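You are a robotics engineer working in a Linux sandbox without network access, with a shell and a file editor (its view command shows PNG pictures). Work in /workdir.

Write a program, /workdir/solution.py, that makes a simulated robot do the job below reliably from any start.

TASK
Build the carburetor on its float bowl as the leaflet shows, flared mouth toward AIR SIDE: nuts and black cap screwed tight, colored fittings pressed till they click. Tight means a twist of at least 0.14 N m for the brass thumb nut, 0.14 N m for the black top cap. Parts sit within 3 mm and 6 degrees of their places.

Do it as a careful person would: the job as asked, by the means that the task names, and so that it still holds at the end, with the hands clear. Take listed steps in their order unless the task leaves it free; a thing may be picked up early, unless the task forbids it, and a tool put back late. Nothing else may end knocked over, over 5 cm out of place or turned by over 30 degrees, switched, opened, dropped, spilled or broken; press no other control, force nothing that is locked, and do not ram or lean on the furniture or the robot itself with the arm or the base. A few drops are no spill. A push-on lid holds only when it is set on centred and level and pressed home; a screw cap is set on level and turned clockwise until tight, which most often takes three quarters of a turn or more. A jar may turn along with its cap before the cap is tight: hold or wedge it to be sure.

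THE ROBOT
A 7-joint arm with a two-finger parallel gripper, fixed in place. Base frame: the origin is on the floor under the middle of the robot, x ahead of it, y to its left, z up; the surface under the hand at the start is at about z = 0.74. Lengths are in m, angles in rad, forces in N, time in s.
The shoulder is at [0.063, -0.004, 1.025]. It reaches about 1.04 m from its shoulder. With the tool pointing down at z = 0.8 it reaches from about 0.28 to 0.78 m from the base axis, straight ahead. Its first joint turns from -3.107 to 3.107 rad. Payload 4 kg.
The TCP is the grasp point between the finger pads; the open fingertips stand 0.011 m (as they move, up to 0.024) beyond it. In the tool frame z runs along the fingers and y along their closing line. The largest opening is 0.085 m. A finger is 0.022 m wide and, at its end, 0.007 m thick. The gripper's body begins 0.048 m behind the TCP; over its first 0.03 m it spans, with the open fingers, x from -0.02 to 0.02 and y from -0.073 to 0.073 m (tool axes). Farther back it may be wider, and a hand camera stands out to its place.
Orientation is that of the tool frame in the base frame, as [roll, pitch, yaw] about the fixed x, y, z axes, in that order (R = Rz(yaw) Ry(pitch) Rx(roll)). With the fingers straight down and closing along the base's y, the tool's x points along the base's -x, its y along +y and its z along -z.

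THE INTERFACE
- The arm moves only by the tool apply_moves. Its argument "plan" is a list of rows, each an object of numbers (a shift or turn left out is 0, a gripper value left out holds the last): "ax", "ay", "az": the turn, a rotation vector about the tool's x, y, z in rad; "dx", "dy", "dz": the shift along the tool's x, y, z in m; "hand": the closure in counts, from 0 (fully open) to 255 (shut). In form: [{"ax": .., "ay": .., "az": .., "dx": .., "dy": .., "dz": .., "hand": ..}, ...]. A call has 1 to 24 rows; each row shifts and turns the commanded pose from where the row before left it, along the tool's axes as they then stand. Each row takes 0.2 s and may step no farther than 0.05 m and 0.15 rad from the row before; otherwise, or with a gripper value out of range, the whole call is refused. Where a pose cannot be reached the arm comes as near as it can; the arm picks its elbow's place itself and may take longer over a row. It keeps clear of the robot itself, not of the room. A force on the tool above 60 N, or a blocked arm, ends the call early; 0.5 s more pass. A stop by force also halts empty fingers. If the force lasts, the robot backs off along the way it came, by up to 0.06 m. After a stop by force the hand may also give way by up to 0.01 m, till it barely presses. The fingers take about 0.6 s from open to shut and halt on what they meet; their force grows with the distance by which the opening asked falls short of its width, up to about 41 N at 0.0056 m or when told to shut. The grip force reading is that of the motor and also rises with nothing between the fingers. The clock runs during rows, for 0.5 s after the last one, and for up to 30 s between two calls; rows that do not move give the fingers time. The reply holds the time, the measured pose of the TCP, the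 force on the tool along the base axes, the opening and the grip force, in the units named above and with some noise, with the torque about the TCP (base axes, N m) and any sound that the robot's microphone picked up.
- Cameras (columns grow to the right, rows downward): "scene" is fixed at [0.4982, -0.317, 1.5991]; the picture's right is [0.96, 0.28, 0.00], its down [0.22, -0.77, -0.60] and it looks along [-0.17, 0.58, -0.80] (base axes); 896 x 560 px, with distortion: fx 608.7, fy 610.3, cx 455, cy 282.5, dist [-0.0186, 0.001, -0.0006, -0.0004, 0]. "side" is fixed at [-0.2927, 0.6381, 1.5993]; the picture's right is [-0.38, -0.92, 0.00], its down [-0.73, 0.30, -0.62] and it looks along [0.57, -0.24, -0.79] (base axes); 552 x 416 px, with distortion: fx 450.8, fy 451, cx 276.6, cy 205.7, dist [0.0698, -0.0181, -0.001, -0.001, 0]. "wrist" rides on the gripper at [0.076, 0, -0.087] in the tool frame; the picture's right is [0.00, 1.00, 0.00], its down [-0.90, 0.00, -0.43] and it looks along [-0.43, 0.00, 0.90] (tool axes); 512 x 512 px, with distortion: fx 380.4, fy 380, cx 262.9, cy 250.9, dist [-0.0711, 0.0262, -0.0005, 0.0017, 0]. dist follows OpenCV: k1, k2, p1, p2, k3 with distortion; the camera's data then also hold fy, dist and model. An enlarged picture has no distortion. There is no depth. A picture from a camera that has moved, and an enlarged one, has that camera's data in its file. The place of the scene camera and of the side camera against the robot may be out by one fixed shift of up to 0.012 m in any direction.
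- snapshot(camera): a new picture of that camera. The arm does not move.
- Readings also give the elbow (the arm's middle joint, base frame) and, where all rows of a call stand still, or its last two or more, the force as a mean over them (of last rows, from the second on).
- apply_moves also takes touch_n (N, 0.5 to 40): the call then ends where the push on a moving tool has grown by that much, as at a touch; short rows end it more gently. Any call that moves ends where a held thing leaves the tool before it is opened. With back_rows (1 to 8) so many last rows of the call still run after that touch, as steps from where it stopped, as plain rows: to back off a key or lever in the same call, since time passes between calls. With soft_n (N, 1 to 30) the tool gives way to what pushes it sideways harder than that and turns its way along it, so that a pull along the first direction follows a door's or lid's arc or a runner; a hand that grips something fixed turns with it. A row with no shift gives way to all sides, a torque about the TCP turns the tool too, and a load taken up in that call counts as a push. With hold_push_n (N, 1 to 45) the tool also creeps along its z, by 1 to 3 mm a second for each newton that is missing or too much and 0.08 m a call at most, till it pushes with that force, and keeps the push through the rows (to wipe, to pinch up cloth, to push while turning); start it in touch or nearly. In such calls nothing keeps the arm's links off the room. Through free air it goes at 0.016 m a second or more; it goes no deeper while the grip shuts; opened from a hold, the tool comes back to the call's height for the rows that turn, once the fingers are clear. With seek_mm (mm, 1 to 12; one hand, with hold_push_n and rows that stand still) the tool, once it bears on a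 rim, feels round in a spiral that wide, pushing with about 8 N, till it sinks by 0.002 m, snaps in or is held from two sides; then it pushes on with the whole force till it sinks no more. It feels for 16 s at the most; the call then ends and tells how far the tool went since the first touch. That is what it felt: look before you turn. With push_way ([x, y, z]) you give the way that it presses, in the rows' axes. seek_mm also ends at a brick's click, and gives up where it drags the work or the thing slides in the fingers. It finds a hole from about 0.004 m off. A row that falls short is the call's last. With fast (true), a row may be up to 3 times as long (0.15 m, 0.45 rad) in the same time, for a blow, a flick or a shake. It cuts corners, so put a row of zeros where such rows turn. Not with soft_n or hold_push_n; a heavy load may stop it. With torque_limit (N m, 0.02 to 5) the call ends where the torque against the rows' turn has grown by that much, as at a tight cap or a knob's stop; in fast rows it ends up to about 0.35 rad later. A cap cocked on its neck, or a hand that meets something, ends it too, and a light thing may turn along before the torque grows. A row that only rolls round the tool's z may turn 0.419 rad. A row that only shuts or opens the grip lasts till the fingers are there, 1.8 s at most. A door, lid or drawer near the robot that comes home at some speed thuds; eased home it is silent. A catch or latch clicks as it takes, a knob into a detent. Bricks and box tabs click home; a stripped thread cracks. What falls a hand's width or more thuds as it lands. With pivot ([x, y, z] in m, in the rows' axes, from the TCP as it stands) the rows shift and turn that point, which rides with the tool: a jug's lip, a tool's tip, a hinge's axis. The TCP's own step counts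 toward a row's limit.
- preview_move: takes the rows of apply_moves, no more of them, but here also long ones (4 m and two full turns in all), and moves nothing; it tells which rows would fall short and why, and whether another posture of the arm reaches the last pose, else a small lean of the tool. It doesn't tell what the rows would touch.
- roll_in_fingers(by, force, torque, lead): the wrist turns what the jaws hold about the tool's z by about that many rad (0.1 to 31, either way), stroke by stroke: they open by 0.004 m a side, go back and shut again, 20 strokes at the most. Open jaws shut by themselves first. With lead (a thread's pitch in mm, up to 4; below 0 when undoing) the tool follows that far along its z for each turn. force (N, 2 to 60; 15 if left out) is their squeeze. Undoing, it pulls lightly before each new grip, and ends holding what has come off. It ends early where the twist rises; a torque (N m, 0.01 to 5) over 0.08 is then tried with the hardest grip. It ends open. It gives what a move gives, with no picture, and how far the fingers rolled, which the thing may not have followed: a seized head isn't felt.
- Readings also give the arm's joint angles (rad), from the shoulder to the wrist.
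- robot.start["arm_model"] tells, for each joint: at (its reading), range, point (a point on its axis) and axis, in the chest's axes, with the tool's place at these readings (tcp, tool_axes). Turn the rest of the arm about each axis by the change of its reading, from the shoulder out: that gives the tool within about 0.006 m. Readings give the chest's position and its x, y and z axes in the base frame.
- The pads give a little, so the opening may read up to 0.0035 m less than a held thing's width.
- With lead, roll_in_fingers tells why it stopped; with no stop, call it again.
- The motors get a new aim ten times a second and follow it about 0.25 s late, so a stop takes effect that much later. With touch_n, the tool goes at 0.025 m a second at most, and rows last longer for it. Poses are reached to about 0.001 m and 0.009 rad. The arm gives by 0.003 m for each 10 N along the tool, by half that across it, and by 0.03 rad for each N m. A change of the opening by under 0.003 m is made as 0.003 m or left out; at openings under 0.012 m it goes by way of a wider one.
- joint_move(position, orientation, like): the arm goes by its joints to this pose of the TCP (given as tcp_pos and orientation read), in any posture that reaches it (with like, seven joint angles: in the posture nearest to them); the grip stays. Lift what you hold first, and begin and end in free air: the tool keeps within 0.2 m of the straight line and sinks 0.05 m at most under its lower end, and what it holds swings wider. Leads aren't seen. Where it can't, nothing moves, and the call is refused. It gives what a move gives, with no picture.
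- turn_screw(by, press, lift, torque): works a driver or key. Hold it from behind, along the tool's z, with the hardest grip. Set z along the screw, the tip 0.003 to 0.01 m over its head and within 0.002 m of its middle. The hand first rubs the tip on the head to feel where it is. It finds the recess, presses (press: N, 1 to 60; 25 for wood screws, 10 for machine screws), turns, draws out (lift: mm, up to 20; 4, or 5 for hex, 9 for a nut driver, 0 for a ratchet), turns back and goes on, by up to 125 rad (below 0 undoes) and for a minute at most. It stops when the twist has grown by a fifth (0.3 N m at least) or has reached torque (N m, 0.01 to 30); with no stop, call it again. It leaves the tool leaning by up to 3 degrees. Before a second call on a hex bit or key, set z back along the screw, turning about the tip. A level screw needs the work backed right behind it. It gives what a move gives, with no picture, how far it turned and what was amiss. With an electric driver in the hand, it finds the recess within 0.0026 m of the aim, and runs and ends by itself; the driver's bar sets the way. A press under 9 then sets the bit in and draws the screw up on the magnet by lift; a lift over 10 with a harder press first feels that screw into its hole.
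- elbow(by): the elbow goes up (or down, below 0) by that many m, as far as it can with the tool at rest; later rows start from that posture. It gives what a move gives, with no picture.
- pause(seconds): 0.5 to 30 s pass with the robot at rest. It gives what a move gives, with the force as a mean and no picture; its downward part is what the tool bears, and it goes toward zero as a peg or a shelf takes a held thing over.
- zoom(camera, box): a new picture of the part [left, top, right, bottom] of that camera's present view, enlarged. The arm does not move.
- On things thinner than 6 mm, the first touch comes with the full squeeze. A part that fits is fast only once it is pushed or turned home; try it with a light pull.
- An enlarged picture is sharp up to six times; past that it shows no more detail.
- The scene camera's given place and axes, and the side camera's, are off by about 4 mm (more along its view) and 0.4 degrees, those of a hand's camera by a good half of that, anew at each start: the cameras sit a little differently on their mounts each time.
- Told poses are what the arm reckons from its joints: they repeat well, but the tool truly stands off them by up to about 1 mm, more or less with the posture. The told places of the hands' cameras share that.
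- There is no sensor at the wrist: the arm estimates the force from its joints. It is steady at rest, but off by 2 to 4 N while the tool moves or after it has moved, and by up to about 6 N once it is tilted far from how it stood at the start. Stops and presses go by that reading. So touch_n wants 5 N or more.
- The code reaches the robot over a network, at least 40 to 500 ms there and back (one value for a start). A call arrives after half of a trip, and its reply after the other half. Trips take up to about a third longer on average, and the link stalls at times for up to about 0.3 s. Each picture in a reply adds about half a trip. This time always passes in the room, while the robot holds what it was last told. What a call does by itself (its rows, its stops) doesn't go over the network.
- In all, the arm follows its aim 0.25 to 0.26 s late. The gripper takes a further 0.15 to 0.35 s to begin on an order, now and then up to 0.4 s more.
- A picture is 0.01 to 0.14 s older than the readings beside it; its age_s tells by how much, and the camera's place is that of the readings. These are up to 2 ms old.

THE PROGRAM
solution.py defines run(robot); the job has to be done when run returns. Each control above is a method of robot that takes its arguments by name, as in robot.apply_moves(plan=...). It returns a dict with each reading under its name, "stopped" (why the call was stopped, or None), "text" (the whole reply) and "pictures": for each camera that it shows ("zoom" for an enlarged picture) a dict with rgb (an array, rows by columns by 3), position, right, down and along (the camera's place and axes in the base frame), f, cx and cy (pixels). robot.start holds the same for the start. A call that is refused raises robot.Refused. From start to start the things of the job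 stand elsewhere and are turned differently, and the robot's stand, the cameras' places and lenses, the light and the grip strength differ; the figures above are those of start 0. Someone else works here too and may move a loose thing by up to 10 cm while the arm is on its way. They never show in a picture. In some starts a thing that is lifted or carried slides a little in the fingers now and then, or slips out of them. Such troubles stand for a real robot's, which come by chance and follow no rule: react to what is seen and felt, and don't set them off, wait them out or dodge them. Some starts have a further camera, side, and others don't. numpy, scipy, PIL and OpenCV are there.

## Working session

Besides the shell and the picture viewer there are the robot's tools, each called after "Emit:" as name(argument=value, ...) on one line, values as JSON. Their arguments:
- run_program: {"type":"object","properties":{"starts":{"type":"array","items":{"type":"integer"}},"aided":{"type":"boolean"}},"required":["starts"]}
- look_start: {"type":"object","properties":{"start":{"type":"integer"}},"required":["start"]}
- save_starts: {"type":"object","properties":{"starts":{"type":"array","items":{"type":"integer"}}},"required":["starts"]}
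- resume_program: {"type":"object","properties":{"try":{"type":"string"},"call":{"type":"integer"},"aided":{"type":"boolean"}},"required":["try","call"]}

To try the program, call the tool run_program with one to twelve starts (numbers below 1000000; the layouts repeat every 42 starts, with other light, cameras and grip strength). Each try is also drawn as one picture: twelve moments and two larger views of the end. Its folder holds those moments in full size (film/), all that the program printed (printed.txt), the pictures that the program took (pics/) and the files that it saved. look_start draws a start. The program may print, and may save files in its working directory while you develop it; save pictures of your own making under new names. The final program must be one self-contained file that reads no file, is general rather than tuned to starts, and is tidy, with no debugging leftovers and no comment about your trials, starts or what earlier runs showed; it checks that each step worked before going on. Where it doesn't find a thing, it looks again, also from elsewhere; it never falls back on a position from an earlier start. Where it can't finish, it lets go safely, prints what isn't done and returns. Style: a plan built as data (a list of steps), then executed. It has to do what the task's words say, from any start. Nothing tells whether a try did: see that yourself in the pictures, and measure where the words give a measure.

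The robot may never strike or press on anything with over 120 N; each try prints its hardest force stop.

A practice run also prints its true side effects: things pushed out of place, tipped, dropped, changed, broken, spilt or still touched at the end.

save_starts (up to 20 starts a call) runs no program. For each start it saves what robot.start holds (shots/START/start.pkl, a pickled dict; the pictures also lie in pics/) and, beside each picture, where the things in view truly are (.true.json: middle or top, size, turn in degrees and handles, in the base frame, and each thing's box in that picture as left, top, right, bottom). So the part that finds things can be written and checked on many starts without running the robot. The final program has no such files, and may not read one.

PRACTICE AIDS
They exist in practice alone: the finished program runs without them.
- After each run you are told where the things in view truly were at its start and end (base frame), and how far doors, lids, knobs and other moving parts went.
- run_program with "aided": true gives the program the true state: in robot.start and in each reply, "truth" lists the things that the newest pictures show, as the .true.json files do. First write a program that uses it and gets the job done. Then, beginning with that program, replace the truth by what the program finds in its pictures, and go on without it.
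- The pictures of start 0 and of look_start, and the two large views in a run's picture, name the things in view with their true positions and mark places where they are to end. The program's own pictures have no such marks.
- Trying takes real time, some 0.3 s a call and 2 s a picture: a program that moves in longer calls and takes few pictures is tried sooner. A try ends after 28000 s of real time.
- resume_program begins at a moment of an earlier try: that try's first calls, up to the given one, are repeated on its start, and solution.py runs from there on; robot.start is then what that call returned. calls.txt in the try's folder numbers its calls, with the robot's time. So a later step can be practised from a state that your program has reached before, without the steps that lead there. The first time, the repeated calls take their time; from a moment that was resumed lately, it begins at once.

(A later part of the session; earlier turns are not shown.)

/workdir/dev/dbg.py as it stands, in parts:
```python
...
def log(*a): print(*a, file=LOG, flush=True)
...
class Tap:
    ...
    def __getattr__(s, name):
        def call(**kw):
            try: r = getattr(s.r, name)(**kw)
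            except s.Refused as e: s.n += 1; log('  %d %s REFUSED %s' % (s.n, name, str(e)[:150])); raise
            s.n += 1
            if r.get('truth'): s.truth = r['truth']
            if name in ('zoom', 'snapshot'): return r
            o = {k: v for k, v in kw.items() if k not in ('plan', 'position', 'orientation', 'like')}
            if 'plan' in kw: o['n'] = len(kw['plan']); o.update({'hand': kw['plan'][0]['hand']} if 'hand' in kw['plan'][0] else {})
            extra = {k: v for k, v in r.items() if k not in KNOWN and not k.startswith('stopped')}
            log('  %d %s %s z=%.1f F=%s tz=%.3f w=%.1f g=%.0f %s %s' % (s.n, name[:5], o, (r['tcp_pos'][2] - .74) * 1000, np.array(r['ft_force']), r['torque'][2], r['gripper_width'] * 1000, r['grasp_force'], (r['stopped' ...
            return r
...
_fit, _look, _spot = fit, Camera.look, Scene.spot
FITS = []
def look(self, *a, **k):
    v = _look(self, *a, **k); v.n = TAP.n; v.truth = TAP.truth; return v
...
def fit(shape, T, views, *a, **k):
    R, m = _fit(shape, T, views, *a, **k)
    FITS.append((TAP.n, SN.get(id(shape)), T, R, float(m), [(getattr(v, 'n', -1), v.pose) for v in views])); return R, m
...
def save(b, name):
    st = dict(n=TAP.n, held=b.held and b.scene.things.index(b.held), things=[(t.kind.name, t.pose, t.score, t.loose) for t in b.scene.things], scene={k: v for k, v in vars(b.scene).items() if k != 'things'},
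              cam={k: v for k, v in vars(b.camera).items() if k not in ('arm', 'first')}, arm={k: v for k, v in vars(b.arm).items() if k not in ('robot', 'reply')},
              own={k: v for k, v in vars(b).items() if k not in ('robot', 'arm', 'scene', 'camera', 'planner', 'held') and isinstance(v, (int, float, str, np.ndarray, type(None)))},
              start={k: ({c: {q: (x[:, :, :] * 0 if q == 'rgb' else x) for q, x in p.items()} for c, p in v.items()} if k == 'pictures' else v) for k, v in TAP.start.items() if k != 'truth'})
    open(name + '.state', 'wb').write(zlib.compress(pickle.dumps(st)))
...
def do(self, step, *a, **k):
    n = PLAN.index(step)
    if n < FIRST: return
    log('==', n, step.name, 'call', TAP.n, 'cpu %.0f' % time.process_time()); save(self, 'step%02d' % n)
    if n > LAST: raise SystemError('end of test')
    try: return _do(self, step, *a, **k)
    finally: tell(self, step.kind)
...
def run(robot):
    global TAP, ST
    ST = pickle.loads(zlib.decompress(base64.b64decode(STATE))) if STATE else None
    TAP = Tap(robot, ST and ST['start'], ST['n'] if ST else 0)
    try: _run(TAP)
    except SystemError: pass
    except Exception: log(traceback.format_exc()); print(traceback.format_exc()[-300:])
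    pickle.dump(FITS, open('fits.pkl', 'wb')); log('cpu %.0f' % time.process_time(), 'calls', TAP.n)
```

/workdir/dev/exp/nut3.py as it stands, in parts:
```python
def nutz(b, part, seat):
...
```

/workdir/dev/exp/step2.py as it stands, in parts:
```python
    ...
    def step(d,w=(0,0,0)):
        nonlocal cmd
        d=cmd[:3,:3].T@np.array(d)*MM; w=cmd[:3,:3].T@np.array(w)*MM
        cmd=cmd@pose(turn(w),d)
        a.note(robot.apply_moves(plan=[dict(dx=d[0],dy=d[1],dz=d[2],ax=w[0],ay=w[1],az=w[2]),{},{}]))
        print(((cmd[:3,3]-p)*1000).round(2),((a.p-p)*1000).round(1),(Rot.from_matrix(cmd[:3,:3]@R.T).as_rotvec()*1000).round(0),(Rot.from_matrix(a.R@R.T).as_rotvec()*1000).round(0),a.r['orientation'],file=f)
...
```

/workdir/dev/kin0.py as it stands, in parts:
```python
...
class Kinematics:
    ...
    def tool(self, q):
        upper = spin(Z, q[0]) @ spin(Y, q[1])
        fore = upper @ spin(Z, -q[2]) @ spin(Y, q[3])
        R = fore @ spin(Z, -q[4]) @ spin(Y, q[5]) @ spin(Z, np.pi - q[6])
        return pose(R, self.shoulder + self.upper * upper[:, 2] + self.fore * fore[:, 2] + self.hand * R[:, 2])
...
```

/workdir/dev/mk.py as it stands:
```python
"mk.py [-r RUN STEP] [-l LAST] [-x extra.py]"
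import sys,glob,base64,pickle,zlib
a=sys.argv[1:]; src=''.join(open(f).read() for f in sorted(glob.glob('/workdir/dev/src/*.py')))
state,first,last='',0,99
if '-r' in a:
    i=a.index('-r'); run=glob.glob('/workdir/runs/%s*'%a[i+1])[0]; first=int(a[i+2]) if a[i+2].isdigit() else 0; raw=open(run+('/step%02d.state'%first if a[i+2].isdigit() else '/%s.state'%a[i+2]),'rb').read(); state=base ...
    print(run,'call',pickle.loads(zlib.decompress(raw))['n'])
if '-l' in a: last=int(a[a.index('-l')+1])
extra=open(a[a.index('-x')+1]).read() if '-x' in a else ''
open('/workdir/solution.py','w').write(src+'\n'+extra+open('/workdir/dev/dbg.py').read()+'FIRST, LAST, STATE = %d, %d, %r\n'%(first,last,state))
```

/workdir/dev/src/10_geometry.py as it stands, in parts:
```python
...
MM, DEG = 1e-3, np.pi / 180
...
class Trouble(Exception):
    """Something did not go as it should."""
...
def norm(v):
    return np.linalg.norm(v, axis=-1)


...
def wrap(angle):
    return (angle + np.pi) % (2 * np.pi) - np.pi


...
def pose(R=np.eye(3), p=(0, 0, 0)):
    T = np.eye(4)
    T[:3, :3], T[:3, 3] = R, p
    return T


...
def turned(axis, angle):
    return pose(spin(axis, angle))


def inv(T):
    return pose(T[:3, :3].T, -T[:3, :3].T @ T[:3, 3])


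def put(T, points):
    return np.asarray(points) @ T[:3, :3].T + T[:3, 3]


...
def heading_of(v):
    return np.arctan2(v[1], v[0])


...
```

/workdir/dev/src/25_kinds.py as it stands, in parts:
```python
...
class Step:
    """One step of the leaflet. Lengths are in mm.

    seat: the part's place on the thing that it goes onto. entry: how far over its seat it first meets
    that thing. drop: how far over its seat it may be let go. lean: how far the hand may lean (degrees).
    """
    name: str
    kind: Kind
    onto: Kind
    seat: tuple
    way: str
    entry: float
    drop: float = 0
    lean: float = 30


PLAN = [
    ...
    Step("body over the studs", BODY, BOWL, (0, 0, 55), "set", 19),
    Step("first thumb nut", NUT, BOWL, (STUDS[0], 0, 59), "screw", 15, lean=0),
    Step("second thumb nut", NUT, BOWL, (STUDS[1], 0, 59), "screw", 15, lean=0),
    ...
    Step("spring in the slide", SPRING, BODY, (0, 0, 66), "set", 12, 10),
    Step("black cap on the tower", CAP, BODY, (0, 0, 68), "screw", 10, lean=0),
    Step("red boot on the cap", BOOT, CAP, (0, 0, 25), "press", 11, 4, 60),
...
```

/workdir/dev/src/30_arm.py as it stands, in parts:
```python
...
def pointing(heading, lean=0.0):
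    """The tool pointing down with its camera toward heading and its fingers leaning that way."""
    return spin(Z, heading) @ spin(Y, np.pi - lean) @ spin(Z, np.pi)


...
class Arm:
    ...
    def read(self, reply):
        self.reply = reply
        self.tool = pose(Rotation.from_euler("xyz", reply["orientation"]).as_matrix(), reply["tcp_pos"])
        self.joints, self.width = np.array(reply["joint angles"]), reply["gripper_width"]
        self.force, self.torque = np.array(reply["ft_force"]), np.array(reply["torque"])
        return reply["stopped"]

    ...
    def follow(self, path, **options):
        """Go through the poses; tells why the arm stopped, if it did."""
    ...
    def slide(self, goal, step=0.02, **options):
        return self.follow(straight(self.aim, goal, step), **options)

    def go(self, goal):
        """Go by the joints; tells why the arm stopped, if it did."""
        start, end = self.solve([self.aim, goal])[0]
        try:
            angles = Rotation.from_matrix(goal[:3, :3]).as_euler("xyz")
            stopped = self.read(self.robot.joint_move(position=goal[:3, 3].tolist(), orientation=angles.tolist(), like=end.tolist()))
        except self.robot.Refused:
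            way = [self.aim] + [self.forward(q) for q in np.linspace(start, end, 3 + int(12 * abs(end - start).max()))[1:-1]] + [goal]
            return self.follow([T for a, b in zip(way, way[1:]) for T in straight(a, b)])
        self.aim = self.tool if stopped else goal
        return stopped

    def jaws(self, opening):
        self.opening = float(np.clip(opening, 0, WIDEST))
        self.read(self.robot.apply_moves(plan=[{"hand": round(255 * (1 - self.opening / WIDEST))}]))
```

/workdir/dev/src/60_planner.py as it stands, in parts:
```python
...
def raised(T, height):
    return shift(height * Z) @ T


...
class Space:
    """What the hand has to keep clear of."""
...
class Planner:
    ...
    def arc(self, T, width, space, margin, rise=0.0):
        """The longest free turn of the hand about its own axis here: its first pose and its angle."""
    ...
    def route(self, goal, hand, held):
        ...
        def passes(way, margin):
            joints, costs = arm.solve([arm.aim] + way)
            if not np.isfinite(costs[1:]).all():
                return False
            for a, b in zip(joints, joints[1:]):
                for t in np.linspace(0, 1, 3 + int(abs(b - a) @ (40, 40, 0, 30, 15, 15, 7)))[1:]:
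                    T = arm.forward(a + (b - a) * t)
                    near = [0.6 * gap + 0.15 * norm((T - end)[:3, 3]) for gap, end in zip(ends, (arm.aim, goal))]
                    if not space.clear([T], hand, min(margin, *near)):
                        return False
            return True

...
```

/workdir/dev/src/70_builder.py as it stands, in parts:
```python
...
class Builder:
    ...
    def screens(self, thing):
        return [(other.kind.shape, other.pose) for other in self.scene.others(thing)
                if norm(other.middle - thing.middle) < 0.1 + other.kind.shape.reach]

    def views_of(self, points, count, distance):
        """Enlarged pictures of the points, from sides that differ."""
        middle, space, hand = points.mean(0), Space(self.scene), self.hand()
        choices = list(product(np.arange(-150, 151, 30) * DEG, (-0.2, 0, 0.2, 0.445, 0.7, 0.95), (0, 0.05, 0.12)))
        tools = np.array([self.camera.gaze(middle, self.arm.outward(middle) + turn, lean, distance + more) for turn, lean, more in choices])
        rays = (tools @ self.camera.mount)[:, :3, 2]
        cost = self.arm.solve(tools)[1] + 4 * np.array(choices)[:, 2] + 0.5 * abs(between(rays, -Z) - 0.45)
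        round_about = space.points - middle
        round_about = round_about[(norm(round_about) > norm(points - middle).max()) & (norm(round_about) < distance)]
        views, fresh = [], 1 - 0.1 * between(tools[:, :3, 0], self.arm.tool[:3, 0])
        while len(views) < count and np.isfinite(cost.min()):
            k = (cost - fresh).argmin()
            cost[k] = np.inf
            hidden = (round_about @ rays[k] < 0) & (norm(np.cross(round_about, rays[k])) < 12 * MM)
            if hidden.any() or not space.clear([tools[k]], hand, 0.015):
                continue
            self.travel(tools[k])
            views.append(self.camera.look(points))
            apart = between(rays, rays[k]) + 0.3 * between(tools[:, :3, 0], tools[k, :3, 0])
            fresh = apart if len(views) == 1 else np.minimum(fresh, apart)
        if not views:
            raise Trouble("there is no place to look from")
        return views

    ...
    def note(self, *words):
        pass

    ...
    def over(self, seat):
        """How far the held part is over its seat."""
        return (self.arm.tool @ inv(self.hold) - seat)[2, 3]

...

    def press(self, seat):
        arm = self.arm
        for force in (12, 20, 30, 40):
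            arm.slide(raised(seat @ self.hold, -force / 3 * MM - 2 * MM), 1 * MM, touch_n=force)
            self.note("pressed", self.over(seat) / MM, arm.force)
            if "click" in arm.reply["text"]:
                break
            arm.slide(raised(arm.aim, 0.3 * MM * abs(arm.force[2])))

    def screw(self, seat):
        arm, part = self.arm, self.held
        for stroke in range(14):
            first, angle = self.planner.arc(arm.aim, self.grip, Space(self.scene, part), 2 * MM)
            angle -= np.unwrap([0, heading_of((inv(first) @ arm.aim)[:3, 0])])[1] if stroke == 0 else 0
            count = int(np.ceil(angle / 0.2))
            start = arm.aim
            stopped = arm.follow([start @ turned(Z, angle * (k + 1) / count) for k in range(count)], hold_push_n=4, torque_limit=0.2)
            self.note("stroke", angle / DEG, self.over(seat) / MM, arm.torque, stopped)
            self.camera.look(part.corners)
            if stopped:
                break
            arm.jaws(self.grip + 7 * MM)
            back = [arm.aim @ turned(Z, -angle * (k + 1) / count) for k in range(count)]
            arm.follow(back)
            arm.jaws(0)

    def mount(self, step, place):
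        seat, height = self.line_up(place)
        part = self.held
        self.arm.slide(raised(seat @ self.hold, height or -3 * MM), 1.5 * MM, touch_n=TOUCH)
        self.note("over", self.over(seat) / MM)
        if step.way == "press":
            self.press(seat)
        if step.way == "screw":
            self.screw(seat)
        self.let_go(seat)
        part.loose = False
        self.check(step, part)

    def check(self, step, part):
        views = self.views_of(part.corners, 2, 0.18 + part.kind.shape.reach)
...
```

```bash
cd /workdir && grep -v "hand'\|apply {'n'" runs/018_start0/log.txt
```

```text
# nut (1.0, 0.01) [(0.8, -78.0, 0)] hand [-1.5  0.4 43.8] yaw 154.1
  296 apply {'torque_limit': 0.1, 'n': 20} z=96.7 F=[-1.   2.3  0.5] tz=0.110 w=28.8 g=0  
# 0 0.1 [0.11, 0.1, 0.11, 0.11]
  298 apply {'torque_limit': 0.15, 'n': 20} z=96.6 F=[-1.2  0.1  0. ] tz=0.140 w=28.8 g=0  
# 0 0.15 [0.09, 0.1, 0.09, 0.09]
  300 apply {'torque_limit': 0.2, 'n': 20} z=97.4 F=[-1.9  1.5 -0.1] tz=0.080 w=28.8 g=0 stopped in row 15: the torque grew by the amount asked 
# 0 0.2 [0.08, 0.08, 0.07, 0.08]
  303 apply {'torque_limit': 0.15, 'n': 20} z=97.6 F=[-2.  -0.4  2.7] tz=-0.080 w=21.6 g=40 stopped in row 2: the torque grew by the amount asked 
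# 1 0.15 [0.06, 0.07, 0.02, -0.01]
# nut (0.98, -0.1) [(0.8, -77.0, 0)] hand [-0.7 -0.2 38.9] yaw -176.0
  308 apply {'torque_limit': 0.2, 'n': 20} z=97.5 F=[-1.8 -0.1  1.8] tz=0.010 w=21.6 g=41 stopped in row 2: the torque grew by the amount asked 
# 1 0.2 [0.08, 0.2, 0.16, 0.14]
# nut (0.98, -0.17) [(0.8, -77.0, 0)] hand [ 0.1  0.  38.9] yaw -176.3
  313 apply {'torque_limit': 0.25, 'n': 20} z=97.4 F=[-2.4  0.   0.8] tz=0.020 w=21.6 g=40 stopped in row 3: the torque grew by the amount asked 
# 1 0.25 [0.16, 0.22, 0.23, 0.22]
# nut (0.98, -0.14) [(0.8, -78.0, 0)] hand [-0.   0.  38.9] yaw 179.3
  318 apply {'torque_limit': 0.3, 'n': 20} z=97.2 F=[-0.1  0.8  0.4] tz=0.080 w=21.6 g=41 stopped in row 19: the torque grew by the amount asked 
# 1 0.3 [0.11, 0.1, 0.08, 0.13]
# nut (0.99, 0.25) [(0.8, -79.0, 0)] hand [ 0.  -0.6 38.9] yaw 130.0
  323 apply {'torque_limit': 0.4, 'n': 20} z=97.6 F=[-3.2  1.9 -1.4] tz=-0.110 w=21.6 g=41 stopped in row 3: the torque grew by the amount asked 
# 1 0.4 [-0.02, 0.0, 0.11, 0.08]
# nut (0.98, -0.13) [(0.8, -79.0, 0)] hand [-0.4 -0.2 38.9] yaw -179.6
  328 apply {'torque_limit': 0.5, 'n': 20} z=97.2 F=[-2.5 -1.5  2.6] tz=0.190 w=22.0 g=41  
# 1 0.5 [0.1, 0.04, 0.02, 0.01]
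# nut (0.99, -0.18) [(0.8, -79.0, 0)] hand [-0.3 -0.1 38.7] yaw 125.2
  333 apply {'torque_limit': 0.7, 'n': 20} z=97.2 F=[-4.2 -1.8 -0.4] tz=0.280 w=22.0 g=40  
# 1 0.7 [0.17, 0.11, 0.08, 0.11]
# nut (1.0, 0.09) [(0.8, -80.0, 0)] hand [ 0.4  0.2 39.1] yaw 124.7
undo
  338 apply {'torque_limit': 0.1, 'n': 20} z=97.7 F=[-1.8 -0.4 -2.1] tz=0.300 w=22.0 g=41 stopped in row 3: the torque grew by the amount asked 
# nut (1.0, -0.08) [(0.8, -80.0, 0)] hand [-0.3 -0.2 39.2] yaw 128.1
  343 apply {'torque_limit': 0.15, 'n': 20} z=97.8 F=[-3.4  0.5  1.2] tz=0.280 w=21.6 g=41 stopped in row 3: the torque grew by the amount asked 
# nut (1.0, 0.09) [(0.8, -80.0, 0)] hand [-0.3 -0.6 39.2] yaw 129.2
  348 apply {'torque_limit': 0.2, 'n': 20} z=97.6 F=[-2.   0.6  0.3] tz=0.130 w=21.6 g=41 stopped in row 5: the torque grew by the amount asked 
# nut (1.0, -0.03) [(0.8, -80.0, 0)] hand [-1.   0.4 39.4] yaw 133.1
  353 apply {'torque_limit': 0.25, 'n': 20} z=97.5 F=[-0.8  0.7  0.9] tz=0.250 w=21.6 g=41 stopped in row 20: the torque grew by the amount asked 
# nut (1.0, 0.03) [(0.8, -79.0, 0)] hand [ 0.4 -0.6 39.1] yaw 155.4
  358 apply {'torque_limit': 0.3, 'n': 20} z=97.5 F=[-0.3  0.3 -0.6] tz=-0.130 w=21.6 g=41  
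# nut (1.0, -0.15) [(0.8, -79.0, 0)] hand [-0.3 -0.2 39. ] yaw 157.4
cpu 2 calls 360
```

```bash
cd /workdir && python3 - <<'EOF'
s=open('dev/exp/nut3.py').read().split('def experiment')[0]
open('dev/exp/nut5.py','w').write(s+'''
def experiment(self):
    arm, part, seat = self.arm, self.held, self.seat_
    arm.jaws(self.grip + 7 * MM); nutz(self, part, seat)
    first, angle = self.planner.arc(arm.aim, self.grip, Space(self.scene, part), 2 * MM)
    first = pose(pointing(heading_of(first[:3, 0])), (*seat[:2, 3], seat[2, 3] + 39 * MM))
    arm.slide(first); arm.jaws(0)
    for k in range(24):
        arm.follow([first @ turned(Z, .5 * DEG * (k + 1))] * 3)
        log('# yaw lag %.2f' % (wrap(heading_of(arm.tool[:3, 0]) - heading_of(arm.aim[:3, 0])) / DEG), arm.torque * 100, arm.joints[6])
    arm.jaws(self.grip + 7 * MM); nutz(self, part, seat)
    arm.slide(first)
    for k in range(12):
        arm.follow([first @ turned(Z, .5 * DEG * (k + 1))] * 3)
        log('# free yaw lag %.2f' % (wrap(heading_of(arm.tool[:3, 0]) - heading_of(arm.aim[:3, 0])) / DEG), arm.torque * 100, arm.joints[6])
    arm.slide(first); arm.jaws(0)
    for k in range(10):
        arm.follow([raised(first, 2 * MM * (k + 1))] * 3)
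        log('# pull', arm.force)
''')
EOF
python3 dev/mk.py -r 016 tight -x dev/exp/nut5.py
```

```text
/workdir/runs/016_start0 call 292
```

Emit:
resume_program(try="016_start0", call=292, aided=true)

```text
start 0: the program ran to its end; ended at 762 s after 55 calls; force stops 0; side effects: carb nut0 is still touched; picture: runs/019_start0/film.png
truly, at the start (base frame, m): black float middle [0.199, 0.536, 0.752], turned -26.0 degrees; black float middle [0.05, 0.708, 0.752], turned -46.0 degrees; green bowl gasket middle [0.071, 0.537, 0.755], turned -45.0 degrees; carburetor body middle [0.216, 0.371, 0.779], turned -81.0 degrees; throttle slide middle [0.566, 0.161, 0.769], turned 58.0 degrees; brass jet needle middle [0.553, 0.298, 0.778], turned -45.0 degrees; slide spring middle [0.381, 0.256, 0.752], turned 115.0 degrees; brass thumb nut middle [0.269, 0.567, 0.751], turned 107.0 degrees; brass thumb nut middle [0.182, 0.668, 0.751], turned -107.0 degrees; black top cap middle [0.617, 0.038, 0.758], turned -176.0 degrees; red cable boot middle [0.482, 0.135, 0.748], turned -155.0 degrees; blue choke plunger middle [0.341, 0.217, 0.748], turned -100.0 degrees; yellow vent cap middle [0.636, 0.212, 0.773], turned -45.0 degrees; white fuel inlet middle [0.679, 0.17, 0.779], turned -45.0 degrees
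truly, at the end (base frame, m): green bowl gasket middle [0.435, 0.414, 0.794], turned -45.0 degrees; carburetor body middle [0.434, 0.412, 0.834], turned -45.0 degrees; throttle slide middle [0.566, 0.161, 0.769], turned 58.0 degrees; brass jet needle middle [0.553, 0.298, 0.778], turned -45.0 degrees; slide spring middle [0.381, 0.256, 0.752], turned 115.0 degrees; brass thumb nut middle [0.39, 0.459, 0.815], turned -79.0 degrees; brass thumb nut middle [0.182, 0.668, 0.751], turned -107.0 degrees; black top cap middle [0.617, 0.038, 0.758], turned -176.0 degrees; red cable boot middle [0.482, 0.135, 0.748], turned -155.0 degrees; blue choke plunger middle [0.341, 0.217, 0.748], turned -100.0 degrees; yellow vent cap middle [0.636, 0.212, 0.773], turned -45.0 degrees; white fuel inlet middle [0.679, 0.17, 0.779], turned -45.0 degrees; carburetor leaflet middle [0.438, 0.718, 0.873], turned -44.0 degrees; tip-up leaflet middle [0.761, 0.4, 0.873], turned 135.0 degrees
```

```bash
cd /workdir && grep "^#" runs/019_start0/log.txt; tail -21 runs/019_start0/log.txt | grep -v "^#"
```

```text
# nut (1.0, 0.0) [(0.8, -78.0, 0)] hand [-1.5  0.4 43.8] yaw 154.1
# yaw lag 0.34 [-25. -13.  15.] 2.227
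# yaw lag 0.44 [-12. -12.  14.] 2.22
# yaw lag 0.65 [  4. -19.  30.] 2.215
# yaw lag 0.63 [ 14. -18.  31.] 2.208
# yaw lag 0.73 [  7. -19.  31.] 2.201
# yaw lag 0.26 [29. -8. 31.] 2.187
# yaw lag 0.42 [-2.  0. 22.] 2.182
# yaw lag 0.63 [ 28. -10.  33.] 2.178
# yaw lag 0.73 [30. -8. 33.] 2.171
# yaw lag 0.43 [-17.  -1.  28.] 2.159
# yaw lag 0.63 [ 5. -3. 27.] 2.155
# yaw lag 0.44 [ 3. -8. 32.] 2.145
# yaw lag 0.60 [12. -7. 26.] 2.14
# yaw lag 0.81 [ 8. -7. 32.] 2.135
# yaw lag 0.62 [ 28. -19.  27.] 2.124
# yaw lag 0.84 [-5. -8. 29.] 2.121
# yaw lag 0.65 [  5. -10.  34.] 2.11
# yaw lag 0.81 [-22.  -5.  35.] 2.105
# yaw lag 0.62 [-24.  -6.  30.] 2.094
# yaw lag 0.83 [-40. -10.  33.] 2.091
# yaw lag 0.64 [-33.  -7.  39.] 2.08
# yaw lag 0.74 [-44.   2.  28.] 2.091
# yaw lag 0.50 [-9.  2. 35.] 2.08
# yaw lag 0.71 [-10.   3.  37.] 2.075
# nut (0.96, -0.56) [(0.8, -79.0, 0)] hand [-0.3 -0.  38.7] yaw 172.9
# free yaw lag 0.45 [-16. -21.   7.] 2.238
# free yaw lag 0.44 [ -4. -20.   9.] 2.229
# free yaw lag 0.42 [ -7. -18.   4.] 2.222
# free yaw lag 0.41 [-12. -13.  14.] 2.215
# free yaw lag 0.45 [ -4. -10.   7.] 2.208
# free yaw lag 0.43 [-23.  -5.   1.] 2.199
# free yaw lag 0.42 [-10.  -5.  11.] 2.192
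# free yaw lag 0.40 [-17.  -9.  12.] 2.185
# free yaw lag 0.44 [ -6. -22.  12.] 2.176
# free yaw lag 0.43 [-20. -28.   5.] 2.169
# free yaw lag 0.40 [-25. -30.   6.] 2.162
# free yaw lag 0.38 [-29. -32.   4.] 2.154
# pull [ 0.3  3.8 -4.7]
# pull [  0.3   3.5 -10.3]
# pull [  0.4   3.6 -14.5]
# pull [  1.1   4.4 -18. ]
# pull [  1.8   5.5 -20.8]
# pull [  0.7   3.5 -22. ]
# pull [ -0.2   3.  -22.4]
# pull [  0.9   5.  -20.7]
# pull [ -1.5   4.1 -23.1]
# pull [ -1.4   3.6 -21.2]
  338 apply {'n': 3} z=97.7 F=[ 0.3  3.8 -4.7] tz=0.040 w=21.6 g=40  
  339 apply {'n': 3} z=97.7 F=[  0.3   3.5 -10.3] tz=-0.020 w=21.6 g=41  
  340 apply {'n': 3} z=97.7 F=[  0.4   3.6 -14.5] tz=0.050 w=21.6 g=41  
  341 apply {'n': 3} z=97.7 F=[  1.1   4.4 -18. ] tz=0.030 w=21.6 g=41  
  342 apply {'n': 3} z=97.9 F=[  1.8   5.5 -20.8] tz=0.020 w=21.6 g=41  
  343 apply {'n': 3} z=100.2 F=[  0.7   3.5 -22. ] tz=-0.040 w=21.6 g=40  
  344 apply {'n': 3} z=101.4 F=[ -0.2   3.  -22.4] tz=-0.060 w=21.6 g=40  
  345 apply {'n': 3} z=103.6 F=[  0.9   5.  -20.7] tz=-0.080 w=21.6 g=41  
  346 apply {'n': 3} z=105.7 F=[ -1.5   4.1 -23.1] tz=-0.040 w=21.6 g=40  
  347 apply {'n': 3} z=107.1 F=[ -1.4   3.6 -21.2] tz=-0.050 w=21.6 g=41  
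cpu 1 calls 347
```

```bash
cd /workdir && python3 - <<'EOF'
import re
p='dev/src/70_builder.py'; s=open(p).read()
a=s.index('    def press(self, seat):'); b=s.index('    def mount(self')
s=s[:a]+'''    def press(self, seat):
        arm = self.arm
        for depth in np.arange(-self.over(seat) / MM + 1, 14, 1.5):
            arm.follow([raised(seat @ self.hold, -depth * MM)] * 2)
            self.note("pressed", self.over(seat) / MM, arm.force)
            if "click" in arm.reply["text"] or self.over(seat) < -2 * MM:
                break
        arm.slide(arm.tool)

    def height_of(self, part, seat, guess):
        """How far a part on its thread is over its seat."""
        aim, view = self.arm.aim, self.camera.look(put(raised(seat, guess), part.kind.shape.corners))
        fits = [fit(part.kind.shape, raised(seat, guess + off * MM), [view], (0.3, 0.3, 3, 0.3, 0.3, 0), screens=self.screens(part))
                for off in (0, 3, -3)]
        T, met = max(fits, key=lambda pair: pair[1])
        self.arm.aim = aim
        self.note("height", met, (T - seat)[:3, 3] / MM)
        return (T - seat)[2, 3]

    def twist_felt(self, limit=np.inf):
        """Turn on by small steps; gives the mean torque against that."""
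        felt = []
        while len(felt) < 12 and (len(felt) < 3 or np.mean(felt[-3:]) < limit):
            self.arm.follow([self.arm.aim @ turned(Z, 0.7 * DEG)] * 3)
            felt.append(self.arm.torque[2])
        return np.mean(felt[len(felt) // 3:] if len(felt) == 12 else felt[-3:])

    def screw(self, seat, step):
        arm, part, hold = self.arm, self.held, self.hold
        angle = self.planner.arc(seat @ hold, self.grip, Space(self.scene, part), 2 * MM)[1] - 10 * DEG
        first = height = self.over(seat)
        idle = None
        for stroke in range(45):
            push = (1.5 if height > first - MM else 0.3) * MM
            turns = np.linspace(0, angle, 2 + int(angle / 0.2))[1:]
            sunk = np.minimum(push + step.pitch * MM * turns / (2 * np.pi), height + MM)
            stopped = arm.follow([raised(seat, height - down) @ turned(Z, -turn) @ hold for turn, down in zip(turns, sunk)], torque_limit=0.35)
            height -= sunk[-1] - push
            if idle is not None:
                felt = self.twist_felt(idle + 0.28) - idle
                self.note("twist", felt)
                if felt > 0.18:
                    return
            arm.jaws(self.grip + 7 * MM)
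            if stopped or stroke % 3 == 0 or height < MM:
                height = self.height_of(part, seat, height)
            hold = pose(pointing(heading_of(hold[:3, 0])), hold[2, 3] * Z)
            arm.slide(raised(seat, height) @ hold)
            if idle is None and (height < 0.8 * MM or stopped):
                idle = self.twist_felt()
                self.note("idle", idle)
                arm.slide(raised(seat, height) @ hold)
            arm.jaws(0)
        raise Trouble("it did not get tight")

'''+s[b:]
s=s.replace("self.screw(seat)","self.screw(seat, step)")
open(p,'w').write(s)
p='dev/src/25_kinds.py'; s=open(p).read()
s=s.replace("    lean: float = 30\n","    lean: float = 30\n    pitch: float = 0\n").replace('15, lean=0)','15, lean=0, pitch=1)').replace('10, lean=0)','10, lean=0, pitch=2)')
open(p,'w').write(s)
EOF
python3 dev/mk.py -r 013 4 -l 8
```

```text
/workdir/runs/013_start0 call 154
```

Emit:
resume_program(try="013_start0", call=154, aided=true)

```text
start 0: the program ran to its end; ended at 758 s after 190 calls; force stops 0; side effects: none; picture: runs/020_start0/film.png
truly, at the start (base frame, m): black float middle [0.199, 0.536, 0.752], turned -26.0 degrees; black float middle [0.05, 0.708, 0.752], turned -46.0 degrees; green bowl gasket middle [0.071, 0.537, 0.755], turned -45.0 degrees; carburetor body middle [0.216, 0.371, 0.779], turned -81.0 degrees; throttle slide middle [0.566, 0.161, 0.769], turned 58.0 degrees; brass jet needle middle [0.553, 0.298, 0.778], turned -45.0 degrees; slide spring middle [0.381, 0.256, 0.752], turned 115.0 degrees; brass thumb nut middle [0.269, 0.567, 0.751], turned 107.0 degrees; brass thumb nut middle [0.182, 0.668, 0.751], turned -107.0 degrees; black top cap middle [0.617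, 0.038, 0.758], turned -176.0 degrees; red cable boot middle [0.482, 0.135, 0.748], turned -155.0 degrees; blue choke plunger middle [0.341, 0.217, 0.748], turned -100.0 degrees; yellow vent cap middle [0.636, 0.212, 0.773], turned -45.0 degrees; white fuel inlet middle [0.679, 0.17, 0.779], turned -45.0 degrees
truly, at the end (base frame, m): green bowl gasket middle [0.435, 0.414, 0.794], turned -45.0 degrees; carburetor body middle [0.434, 0.412, 0.834], turned -45.0 degrees; throttle slide middle [0.566, 0.161, 0.769], turned 58.0 degrees; brass jet needle middle [0.553, 0.298, 0.778], turned -45.0 degrees; slide spring middle [0.381, 0.256, 0.752], turned 115.0 degrees; brass thumb nut middle [0.39, 0.459, 0.815], turned -79.0 degrees; brass thumb nut middle [0.182, 0.668, 0.751], turned -107.0 degrees; black top cap middle [0.617, 0.038, 0.758], turned -176.0 degrees; red cable boot middle [0.482, 0.135, 0.748], turned -155.0 degrees; blue choke plunger middle [0.341, 0.217, 0.748], turned -100.0 degrees; yellow vent cap middle [0.636, 0.212, 0.773], turned -45.0 degrees; white fuel inlet middle [0.679, 0.17, 0.779], turned -45.0 degrees; carburetor leaflet middle [0.438, 0.718, 0.873], turned -44.0 degrees; tip-up leaflet middle [0.761, 0.4, 0.873], turned 135.0 degrees
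ep, part)
    ~~~~~~~~~~^^^^^^^^^^^^
  File "solution.py", line 1614, in check
    views = self.views_of(part.corners, 2, 0.18 + part.kind.shape.reach)
  File "solution.py", line 1344, in views_of
    raise Trouble("there is no place to look from")
<run_path>.Trouble: there is no place to look from
```

```bash
cd /workdir && grep -v "^  " runs/020_start0/log.txt | cut -c1-170; tail -5 runs/020_start0/log.txt
```

```text
== 4 first thumb nut call 154 cpu 0
# examine thumb nut [(0.88, 0.98, 0.0), (0.34, 0.56, 1.0), (0.88, 0.98, 0.0), (0.46, 0.71, -1.0), (0.55, 0.69, 0.0), (0.54, 0.69, 0.0)]
# grasp (22, -60, 11.5, 2.5, 0)
# confirm 0.96 [ 0.   0.2 -0.3]
# confirm 0.98 [-0.1  0.2 -0.1]
# off [0.1 0.2 0.2]
# hold 0.97 [-0.  -0.1  0.1  0.1  0.4  0.1]
# hold 1.00 [-0.1 -0.   0.2  0.   0.1  0. ]
# hold 1.00 [-0.  -0.   0.1  0.  -0.1  0. ]
# over 0.06
# examine thumb nut [(0.82, 0.97, 1.0), (0.81, 0.97, 1.0), (0.22, 0.36, 0.0), (0.34, 0.45, -1.0), (0.17, 0.31, 0.0)]
# grasp (22, 0, 16.0, 0, 0)
# confirm 1.00 [-0.1 -0.1 -0. ]
# confirm 0.95 [-0.2 -0.   0. ]
# off [-0.3 -0.3 -0.3]
# hold 0.97 [-0.3 -0.1  0.3 -0.1  0.   0. ]
# hold 0.96 [-1.   0.   0.5 -0.   1.5  0. ]
# onto 0.99 [-0.3 -0.   0.1]
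# hold 1.00 [-0.3 -0.   0.4 -0.   0.3  0. ]
# onto 1.00 [-0.1 -0.1 -0. ]
# over 5.53
# height 0.95 [-0.7 -0.3  5.9]
# height 0.99 [-0.7 -0.3  5.7]
# height 0.99 [-1.  -0.2  4.4]
# height 0.98 [-0.8 -0.3  4.1]
# height 0.98 [-0.8 -0.2  3.1]
# height 0.98 [-0.8 -0.3  2.3]
# height 0.99 [-1.  -0.3  1.5]
# height 0.97 [-0.8 -0.2  0.8]
# idle 0.09
# twist 0.02
# height 1.00 [-0.7 -0.2  0.6]
# twist 0.21
# truth brass thumb nut [-63.5   0.3] z [60, 90] tilt 0
Traceback (most recent call last):
<run_path>.Trouble: there is no place to look from

cpu 5 calls 344
  File "solution.py", line 1344, in views_of
    raise Trouble("there is no place to look from")
<run_path>.Trouble: there is no place to look from

cpu 5 calls 344
```

```bash
cd /workdir && python3 - <<'EOF'
p='dev/src/70_builder.py'; s=open(p).read()
s=s.replace('''        round_about = round_about[(norm(round_about) > norm(points - middle).max()) & (norm(round_about) < distance)]
''','''        round_about = round_about[(norm(round_about) > norm(points - middle).max() + 3 * MM) & (norm(round_about) < distance)]
        cost += [3 * (norm(np.cross(round_about[round_about @ ray < 0], ray)) < 12 * MM).any() for ray in rays]
''').replace('''            hidden = (round_about @ rays[k] < 0) & (norm(np.cross(round_about, rays[k])) < 12 * MM)
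            if hidden.any() or not space''','''            if not space''')
open(p,'w').write(s)
EOF
python3 dev/mk.py -r 013 4 -l 13
```

```text
/workdir/runs/013_start0 call 154
```

Emit:
resume_program(try="013_start0", call=154, aided=true)

```text
start 0: the program ran to its end; ended at 956 s after 283 calls; force stops 0; side effects: carb nut1 is still touched; picture: runs/021_start0/film.png
truly, at the start (base frame, m): black float middle [0.199, 0.536, 0.752], turned -26.0 degrees; black float middle [0.05, 0.708, 0.752], turned -46.0 degrees; green bowl gasket middle [0.071, 0.537, 0.755], turned -45.0 degrees; carburetor body middle [0.216, 0.371, 0.779], turned -81.0 degrees; throttle slide middle [0.566, 0.161, 0.769], turned 58.0 degrees; brass jet needle middle [0.553, 0.298, 0.778], turned -45.0 degrees; slide spring middle [0.381, 0.256, 0.752], turned 115.0 degrees; brass thumb nut middle [0.269, 0.567, 0.751], turned 107.0 degrees; brass thumb nut middle [0.182, 0.668, 0.751], turned -107.0 degrees; black top cap middle [0.617, 0.038, 0.758], turned -176.0 degrees; red cable boot middle [0.482, 0.135, 0.748], turned -155.0 degrees; blue choke plunger middle [0.341, 0.217, 0.748], turned -100.0 degrees; yellow vent cap middle [0.636, 0.212, 0.773], turned -45.0 degrees; white fuel inlet middle [0.679, 0.17, 0.779], turned -45.0 degrees
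truly, at the end (base frame, m): green bowl gasket middle [0.435, 0.414, 0.794], turned -45.0 degrees; carburetor body middle [0.434, 0.412, 0.834], turned -45.0 degrees; throttle slide middle [0.566, 0.161, 0.769], turned 58.0 degrees; brass jet needle middle [0.553, 0.298, 0.778], turned -45.0 degrees; slide spring middle [0.381, 0.256, 0.752], turned 115.0 degrees; brass thumb nut middle [0.39, 0.459, 0.815], turned -80.0 degrees; brass thumb nut middle [0.48, 0.368, 0.821], turned -77.0 degrees; black top cap middle [0.617, 0.038, 0.758], turned -176.0 degrees; red cable boot middle [0.482, 0.135, 0.748], turned -155.0 degrees; blue choke plunger middle [0.341, 0.217, 0.748], turned -100.0 degrees; yellow vent cap middle [0.636, 0.212, 0.773], turned -45.0 degrees; white fuel inlet middle [0.679, 0.17, 0.779], turned -45.0 degrees; tip-up leaflet middle [0.761, 0.4, 0.873], turned 135.0 degrees; carburetor leaflet middle [0.438, 0.718, 0.873], turned -44.0 degrees
me)(**kw)
             ~~~~~~~~~~~~~~~~~~^^^^^^
           ~~~~~~~~~~~~^^
Refused: row 1 steps farther than a row can; nothing moved
```

```bash
cd /workdir; grep -v "^  \|height\|confirm\|# off" runs/021_start0/log.txt | cut -c1-170 | tail -n +14; tail -5 runs/021_start0/log.txt
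```

```text
# onto 1.00 [0.2 0.1 0. ]
# over 5.58
# idle 0.08
# twist 0.03
# twist 0.04
# twist 0.18
# check 0.99 [ 0.2  0.7  0.5  0.4  0.2 -0. ]
# truth brass thumb nut [-63.7   0.1] z [60, 90] tilt 0
== 5 second thumb nut call 362 cpu 6
# examine thumb nut [(0.85, 0.96, 0.0), (0.3, 0.52, 1.0), (0.85, 0.96, 0.0), (0.42, 0.62, -1.0), (0.48, 0.61, -0.0), (0.47, 0.61, -0.0)]
# grasp (22, -90, 11.5, 4, 0)
# hold 0.98 [-0.2 -0.1  0.3 -0.   0.7 -0.1]
# hold 0.97 [-0.  -0.   0.1 -0.   0.  -0. ]
# hold 0.97 [-0.  -0.   0.1 -0.  -0.  -0. ]
# over 0.25
# examine thumb nut [(0.83, 0.95, 0.0), (0.31, 0.51, 1.0), (0.83, 0.96, 0.0), (0.39, 0.6, -1.0), (0.41, 0.51, -0.0), (0.42, 0.54, 0.0)]
# grasp (22, -60, 8.5, -1.2, 0)
# hold 0.99 [ 0.5 -0.1  0.1  0.1 -0.5  0.1]
# hold 1.00 [-0.2  0.   0.3  0.   0.5  0. ]
# hold 0.99 [-0.1 -0.   0.1  0.  -0.1  0. ]
# over 0.86
# examine thumb nut [(0.82, 0.98, 1.0), (0.81, 0.98, 1.0), (0.23, 0.38, 0.0), (0.36, 0.49, -1.0), (0.18, 0.32, -0.0)]
# grasp (22, 0, 16.0, 0, 0)
# hold 0.96 [-0.  -0.2  0.2 -0.2 -0.3 -0. ]
# hold 0.96 [-0.2 -0.1  0.2 -0.2  0.1 -0. ]
# onto 1.00 [-0.2 -0.2 -0.1]
# hold 0.97 [-0.2 -0.   0.1 -0.1  0.1  0. ]
# onto 1.00 [-0.   0.1  0.1]
# over 6.57
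# truth brass thumb nut [-63.6   0.7] z [60, 90] tilt 0
# truth brass thumb nut [64.4 -0.4] z [66, 96] tilt 0
Traceback (most recent call last):
Refused: row 1 steps farther than a row can; nothing moved

cpu 14 calls 437
Refused: row 1 steps farther than a row can; nothing moved

cpu 14 calls 437
```

```bash
cd /workdir && python3 - <<'EOF'
p='dev/src/70_builder.py'; s=open(p).read()
a=s.index('            push = (1.5 if height'); b=s.index('            if idle is not None:')
s=s[:a]+'''            travel = step.pitch * MM * angle / (2 * np.pi)
            start = raised(seat, max(height - travel - 1.5 * MM * (height > first - MM), -MM))
            turns = np.linspace(0, angle, 2 + int(angle / (0.3 if stroke else 0.14)))
            stopped = arm.follow([start @ turned(Z, -turn) @ hold for turn in turns], torque_limit=0.4)
            height -= travel
'''+s[b:]
s=s.replace('''            hold = pose(pointing(heading_of(hold[:3, 0])), hold[2, 3] * Z)
            arm.slide(raised(seat, height) @ hold)
''','''            hold = pose(pointing(heading_of(hold[:3, 0])), hold[2, 3] * Z)
            arm.roll_to(raised(seat, height) @ hold, turn=-angle)
''').replace("arm.roll_to(raised(seat, height) @ hold, turn=-angle)","arm.roll_back(raised(seat, height) @ hold)").replace('''                arm.slide(raised(seat, height) @ hold)
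''','''                arm.roll_back(raised(seat, height) @ hold)
''')
open(p,'w').write(s)
p='dev/src/30_arm.py'; s=open(p).read()
s=s.replace('''    def go(self, goal):''','''    def roll_back(self, goal):
        """Go to a pose near by that lies back round the tool's own axis."""
        angle = (heading_of((inv(goal) @ self.aim)[:3, 0]) + 0.1) % (2 * np.pi) - 0.1
        return self.follow([goal @ turned(Z, turn) for turn in np.linspace(angle, 0, 2 + int(angle / 0.4))])

    def go(self, goal):''')
open(p,'w').write(s)
p='dev/dbg.py'; s=open(p).read()
s=s.replace("            try: r = getattr(s.r, name)(**kw)\n","            t0 = time.time()\n            try: r = getattr(s.r, name)(**kw)\n").replace("            s.n += 1\n            if r.get('truth')","            s.n += 1; w = WALL.setdefault(name, [0, 0, 0]); w[0] += 1; w[1] += time.time() - t0; w[2] += len(r.get('pictures') or ())\n            if r.get('truth')")
s=s.replace("FITS = []","FITS = []; WALL = {}; T0 = time.time()").replace("'calls', TAP.n)","'calls', TAP.n, 'wall %.0f' % (time.time() - T0), {k: np.round(v) for k, v in WALL.items()})")
s=s.replace("'cpu %.0f' % time.process_time()); save(","'cpu %.0f' % time.process_time(), 'wall %.0f' % (time.time() - T0)); save(")
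open(p,'w').write(s)
EOF
ls runs/021_start0/pics | head -20; ls runs/021_start0/pics | wc -l; python3 dev/mk.py -r 021 5 -l 13
```

```text
187_zoom.json
187_zoom.png
190_zoom.json
190_zoom.png
192_zoom.json
192_zoom.png
196_zoom.json
196_zoom.png
199_zoom.json
199_zoom.png
203_zoom.json
203_zoom.png
207_zoom.json
207_zoom.png
210_zoom.json
210_zoom.png
218_zoom.json
218_zoom.png
221_zoom.json
221_zoom.png
98
/workdir/runs/021_start0 call 362
```

Emit:
resume_program(try="021_start0", call=362, aided=true)

```text
start 0: the program ran to its end; ended at 2005 s after 691 calls; force stops 0; side effects: none; picture: runs/022_start0/film.png
truly, at the start (base frame, m): black float middle [0.199, 0.536, 0.752], turned -26.0 degrees; black float middle [0.05, 0.708, 0.752], turned -46.0 degrees; green bowl gasket middle [0.071, 0.537, 0.755], turned -45.0 degrees; carburetor body middle [0.216, 0.371, 0.779], turned -81.0 degrees; throttle slide middle [0.566, 0.161, 0.769], turned 58.0 degrees; brass jet needle middle [0.553, 0.298, 0.778], turned -45.0 degrees; slide spring middle [0.381, 0.256, 0.752], turned 115.0 degrees; brass thumb nut middle [0.269, 0.567, 0.751], turned 107.0 degrees; brass thumb nut middle [0.182, 0.668, 0.751], turned -107.0 degrees; black top cap middle [0.617, 0.038, 0.758], turned -176.0 degrees; red cable boot middle [0.482, 0.135, 0.748], turned -155.0 degrees; blue choke plunger middle [0.341, 0.217, 0.748], turned -100.0 degrees; yellow vent cap middle [0.636, 0.212, 0.773], turned -45.0 degrees; white fuel inlet middle [0.679, 0.17, 0.779], turned -45.0 degrees
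truly, at the end (base frame, m): green bowl gasket middle [0.435, 0.414, 0.793], turned -45.0 degrees; carburetor body middle [0.434, 0.412, 0.834], turned -45.0 degrees; throttle slide middle [0.435, 0.414, 0.836], turned 85.0 degrees; brass jet needle middle [0.435, 0.415, 0.838], turned -18.0 degrees; slide spring middle [0.381, 0.256, 0.752], turned 115.0 degrees; brass thumb nut middle [0.39, 0.459, 0.815], turned -80.0 degrees; brass thumb nut middle [0.48, 0.368, 0.815], turned -109.0 degrees; black top cap middle [0.617, 0.038, 0.758], turned -176.0 degrees; red cable boot middle [0.482, 0.135, 0.748], turned -155.0 degrees; blue choke plunger middle [0.461, 0.439, 0.86], turned 35.0 degrees; yellow vent cap middle [0.408, 0.387, 0.859], turned 0.0 degrees; white fuel inlet middle [0.441, 0.38, 0.849], turned 28.0 degrees; carburetor leaflet middle [0.438, 0.718, 0.873], turned -44.0 degrees; tip-up leaflet middle [0.761, 0.4, 0.873], turned 135.0 degrees
^^^^^^
  File "solution.py", line 1445, in examine
    views = self.views_of(ball(thing.middle, kind.shape.reach + 8 * MM), 2, 0.18 + kind.shape.reach)
  File "solution.py", line 1349, in views_of
    raise Trouble("there is no place to look from")
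<run_path>.Trouble: there is no place to look from
```

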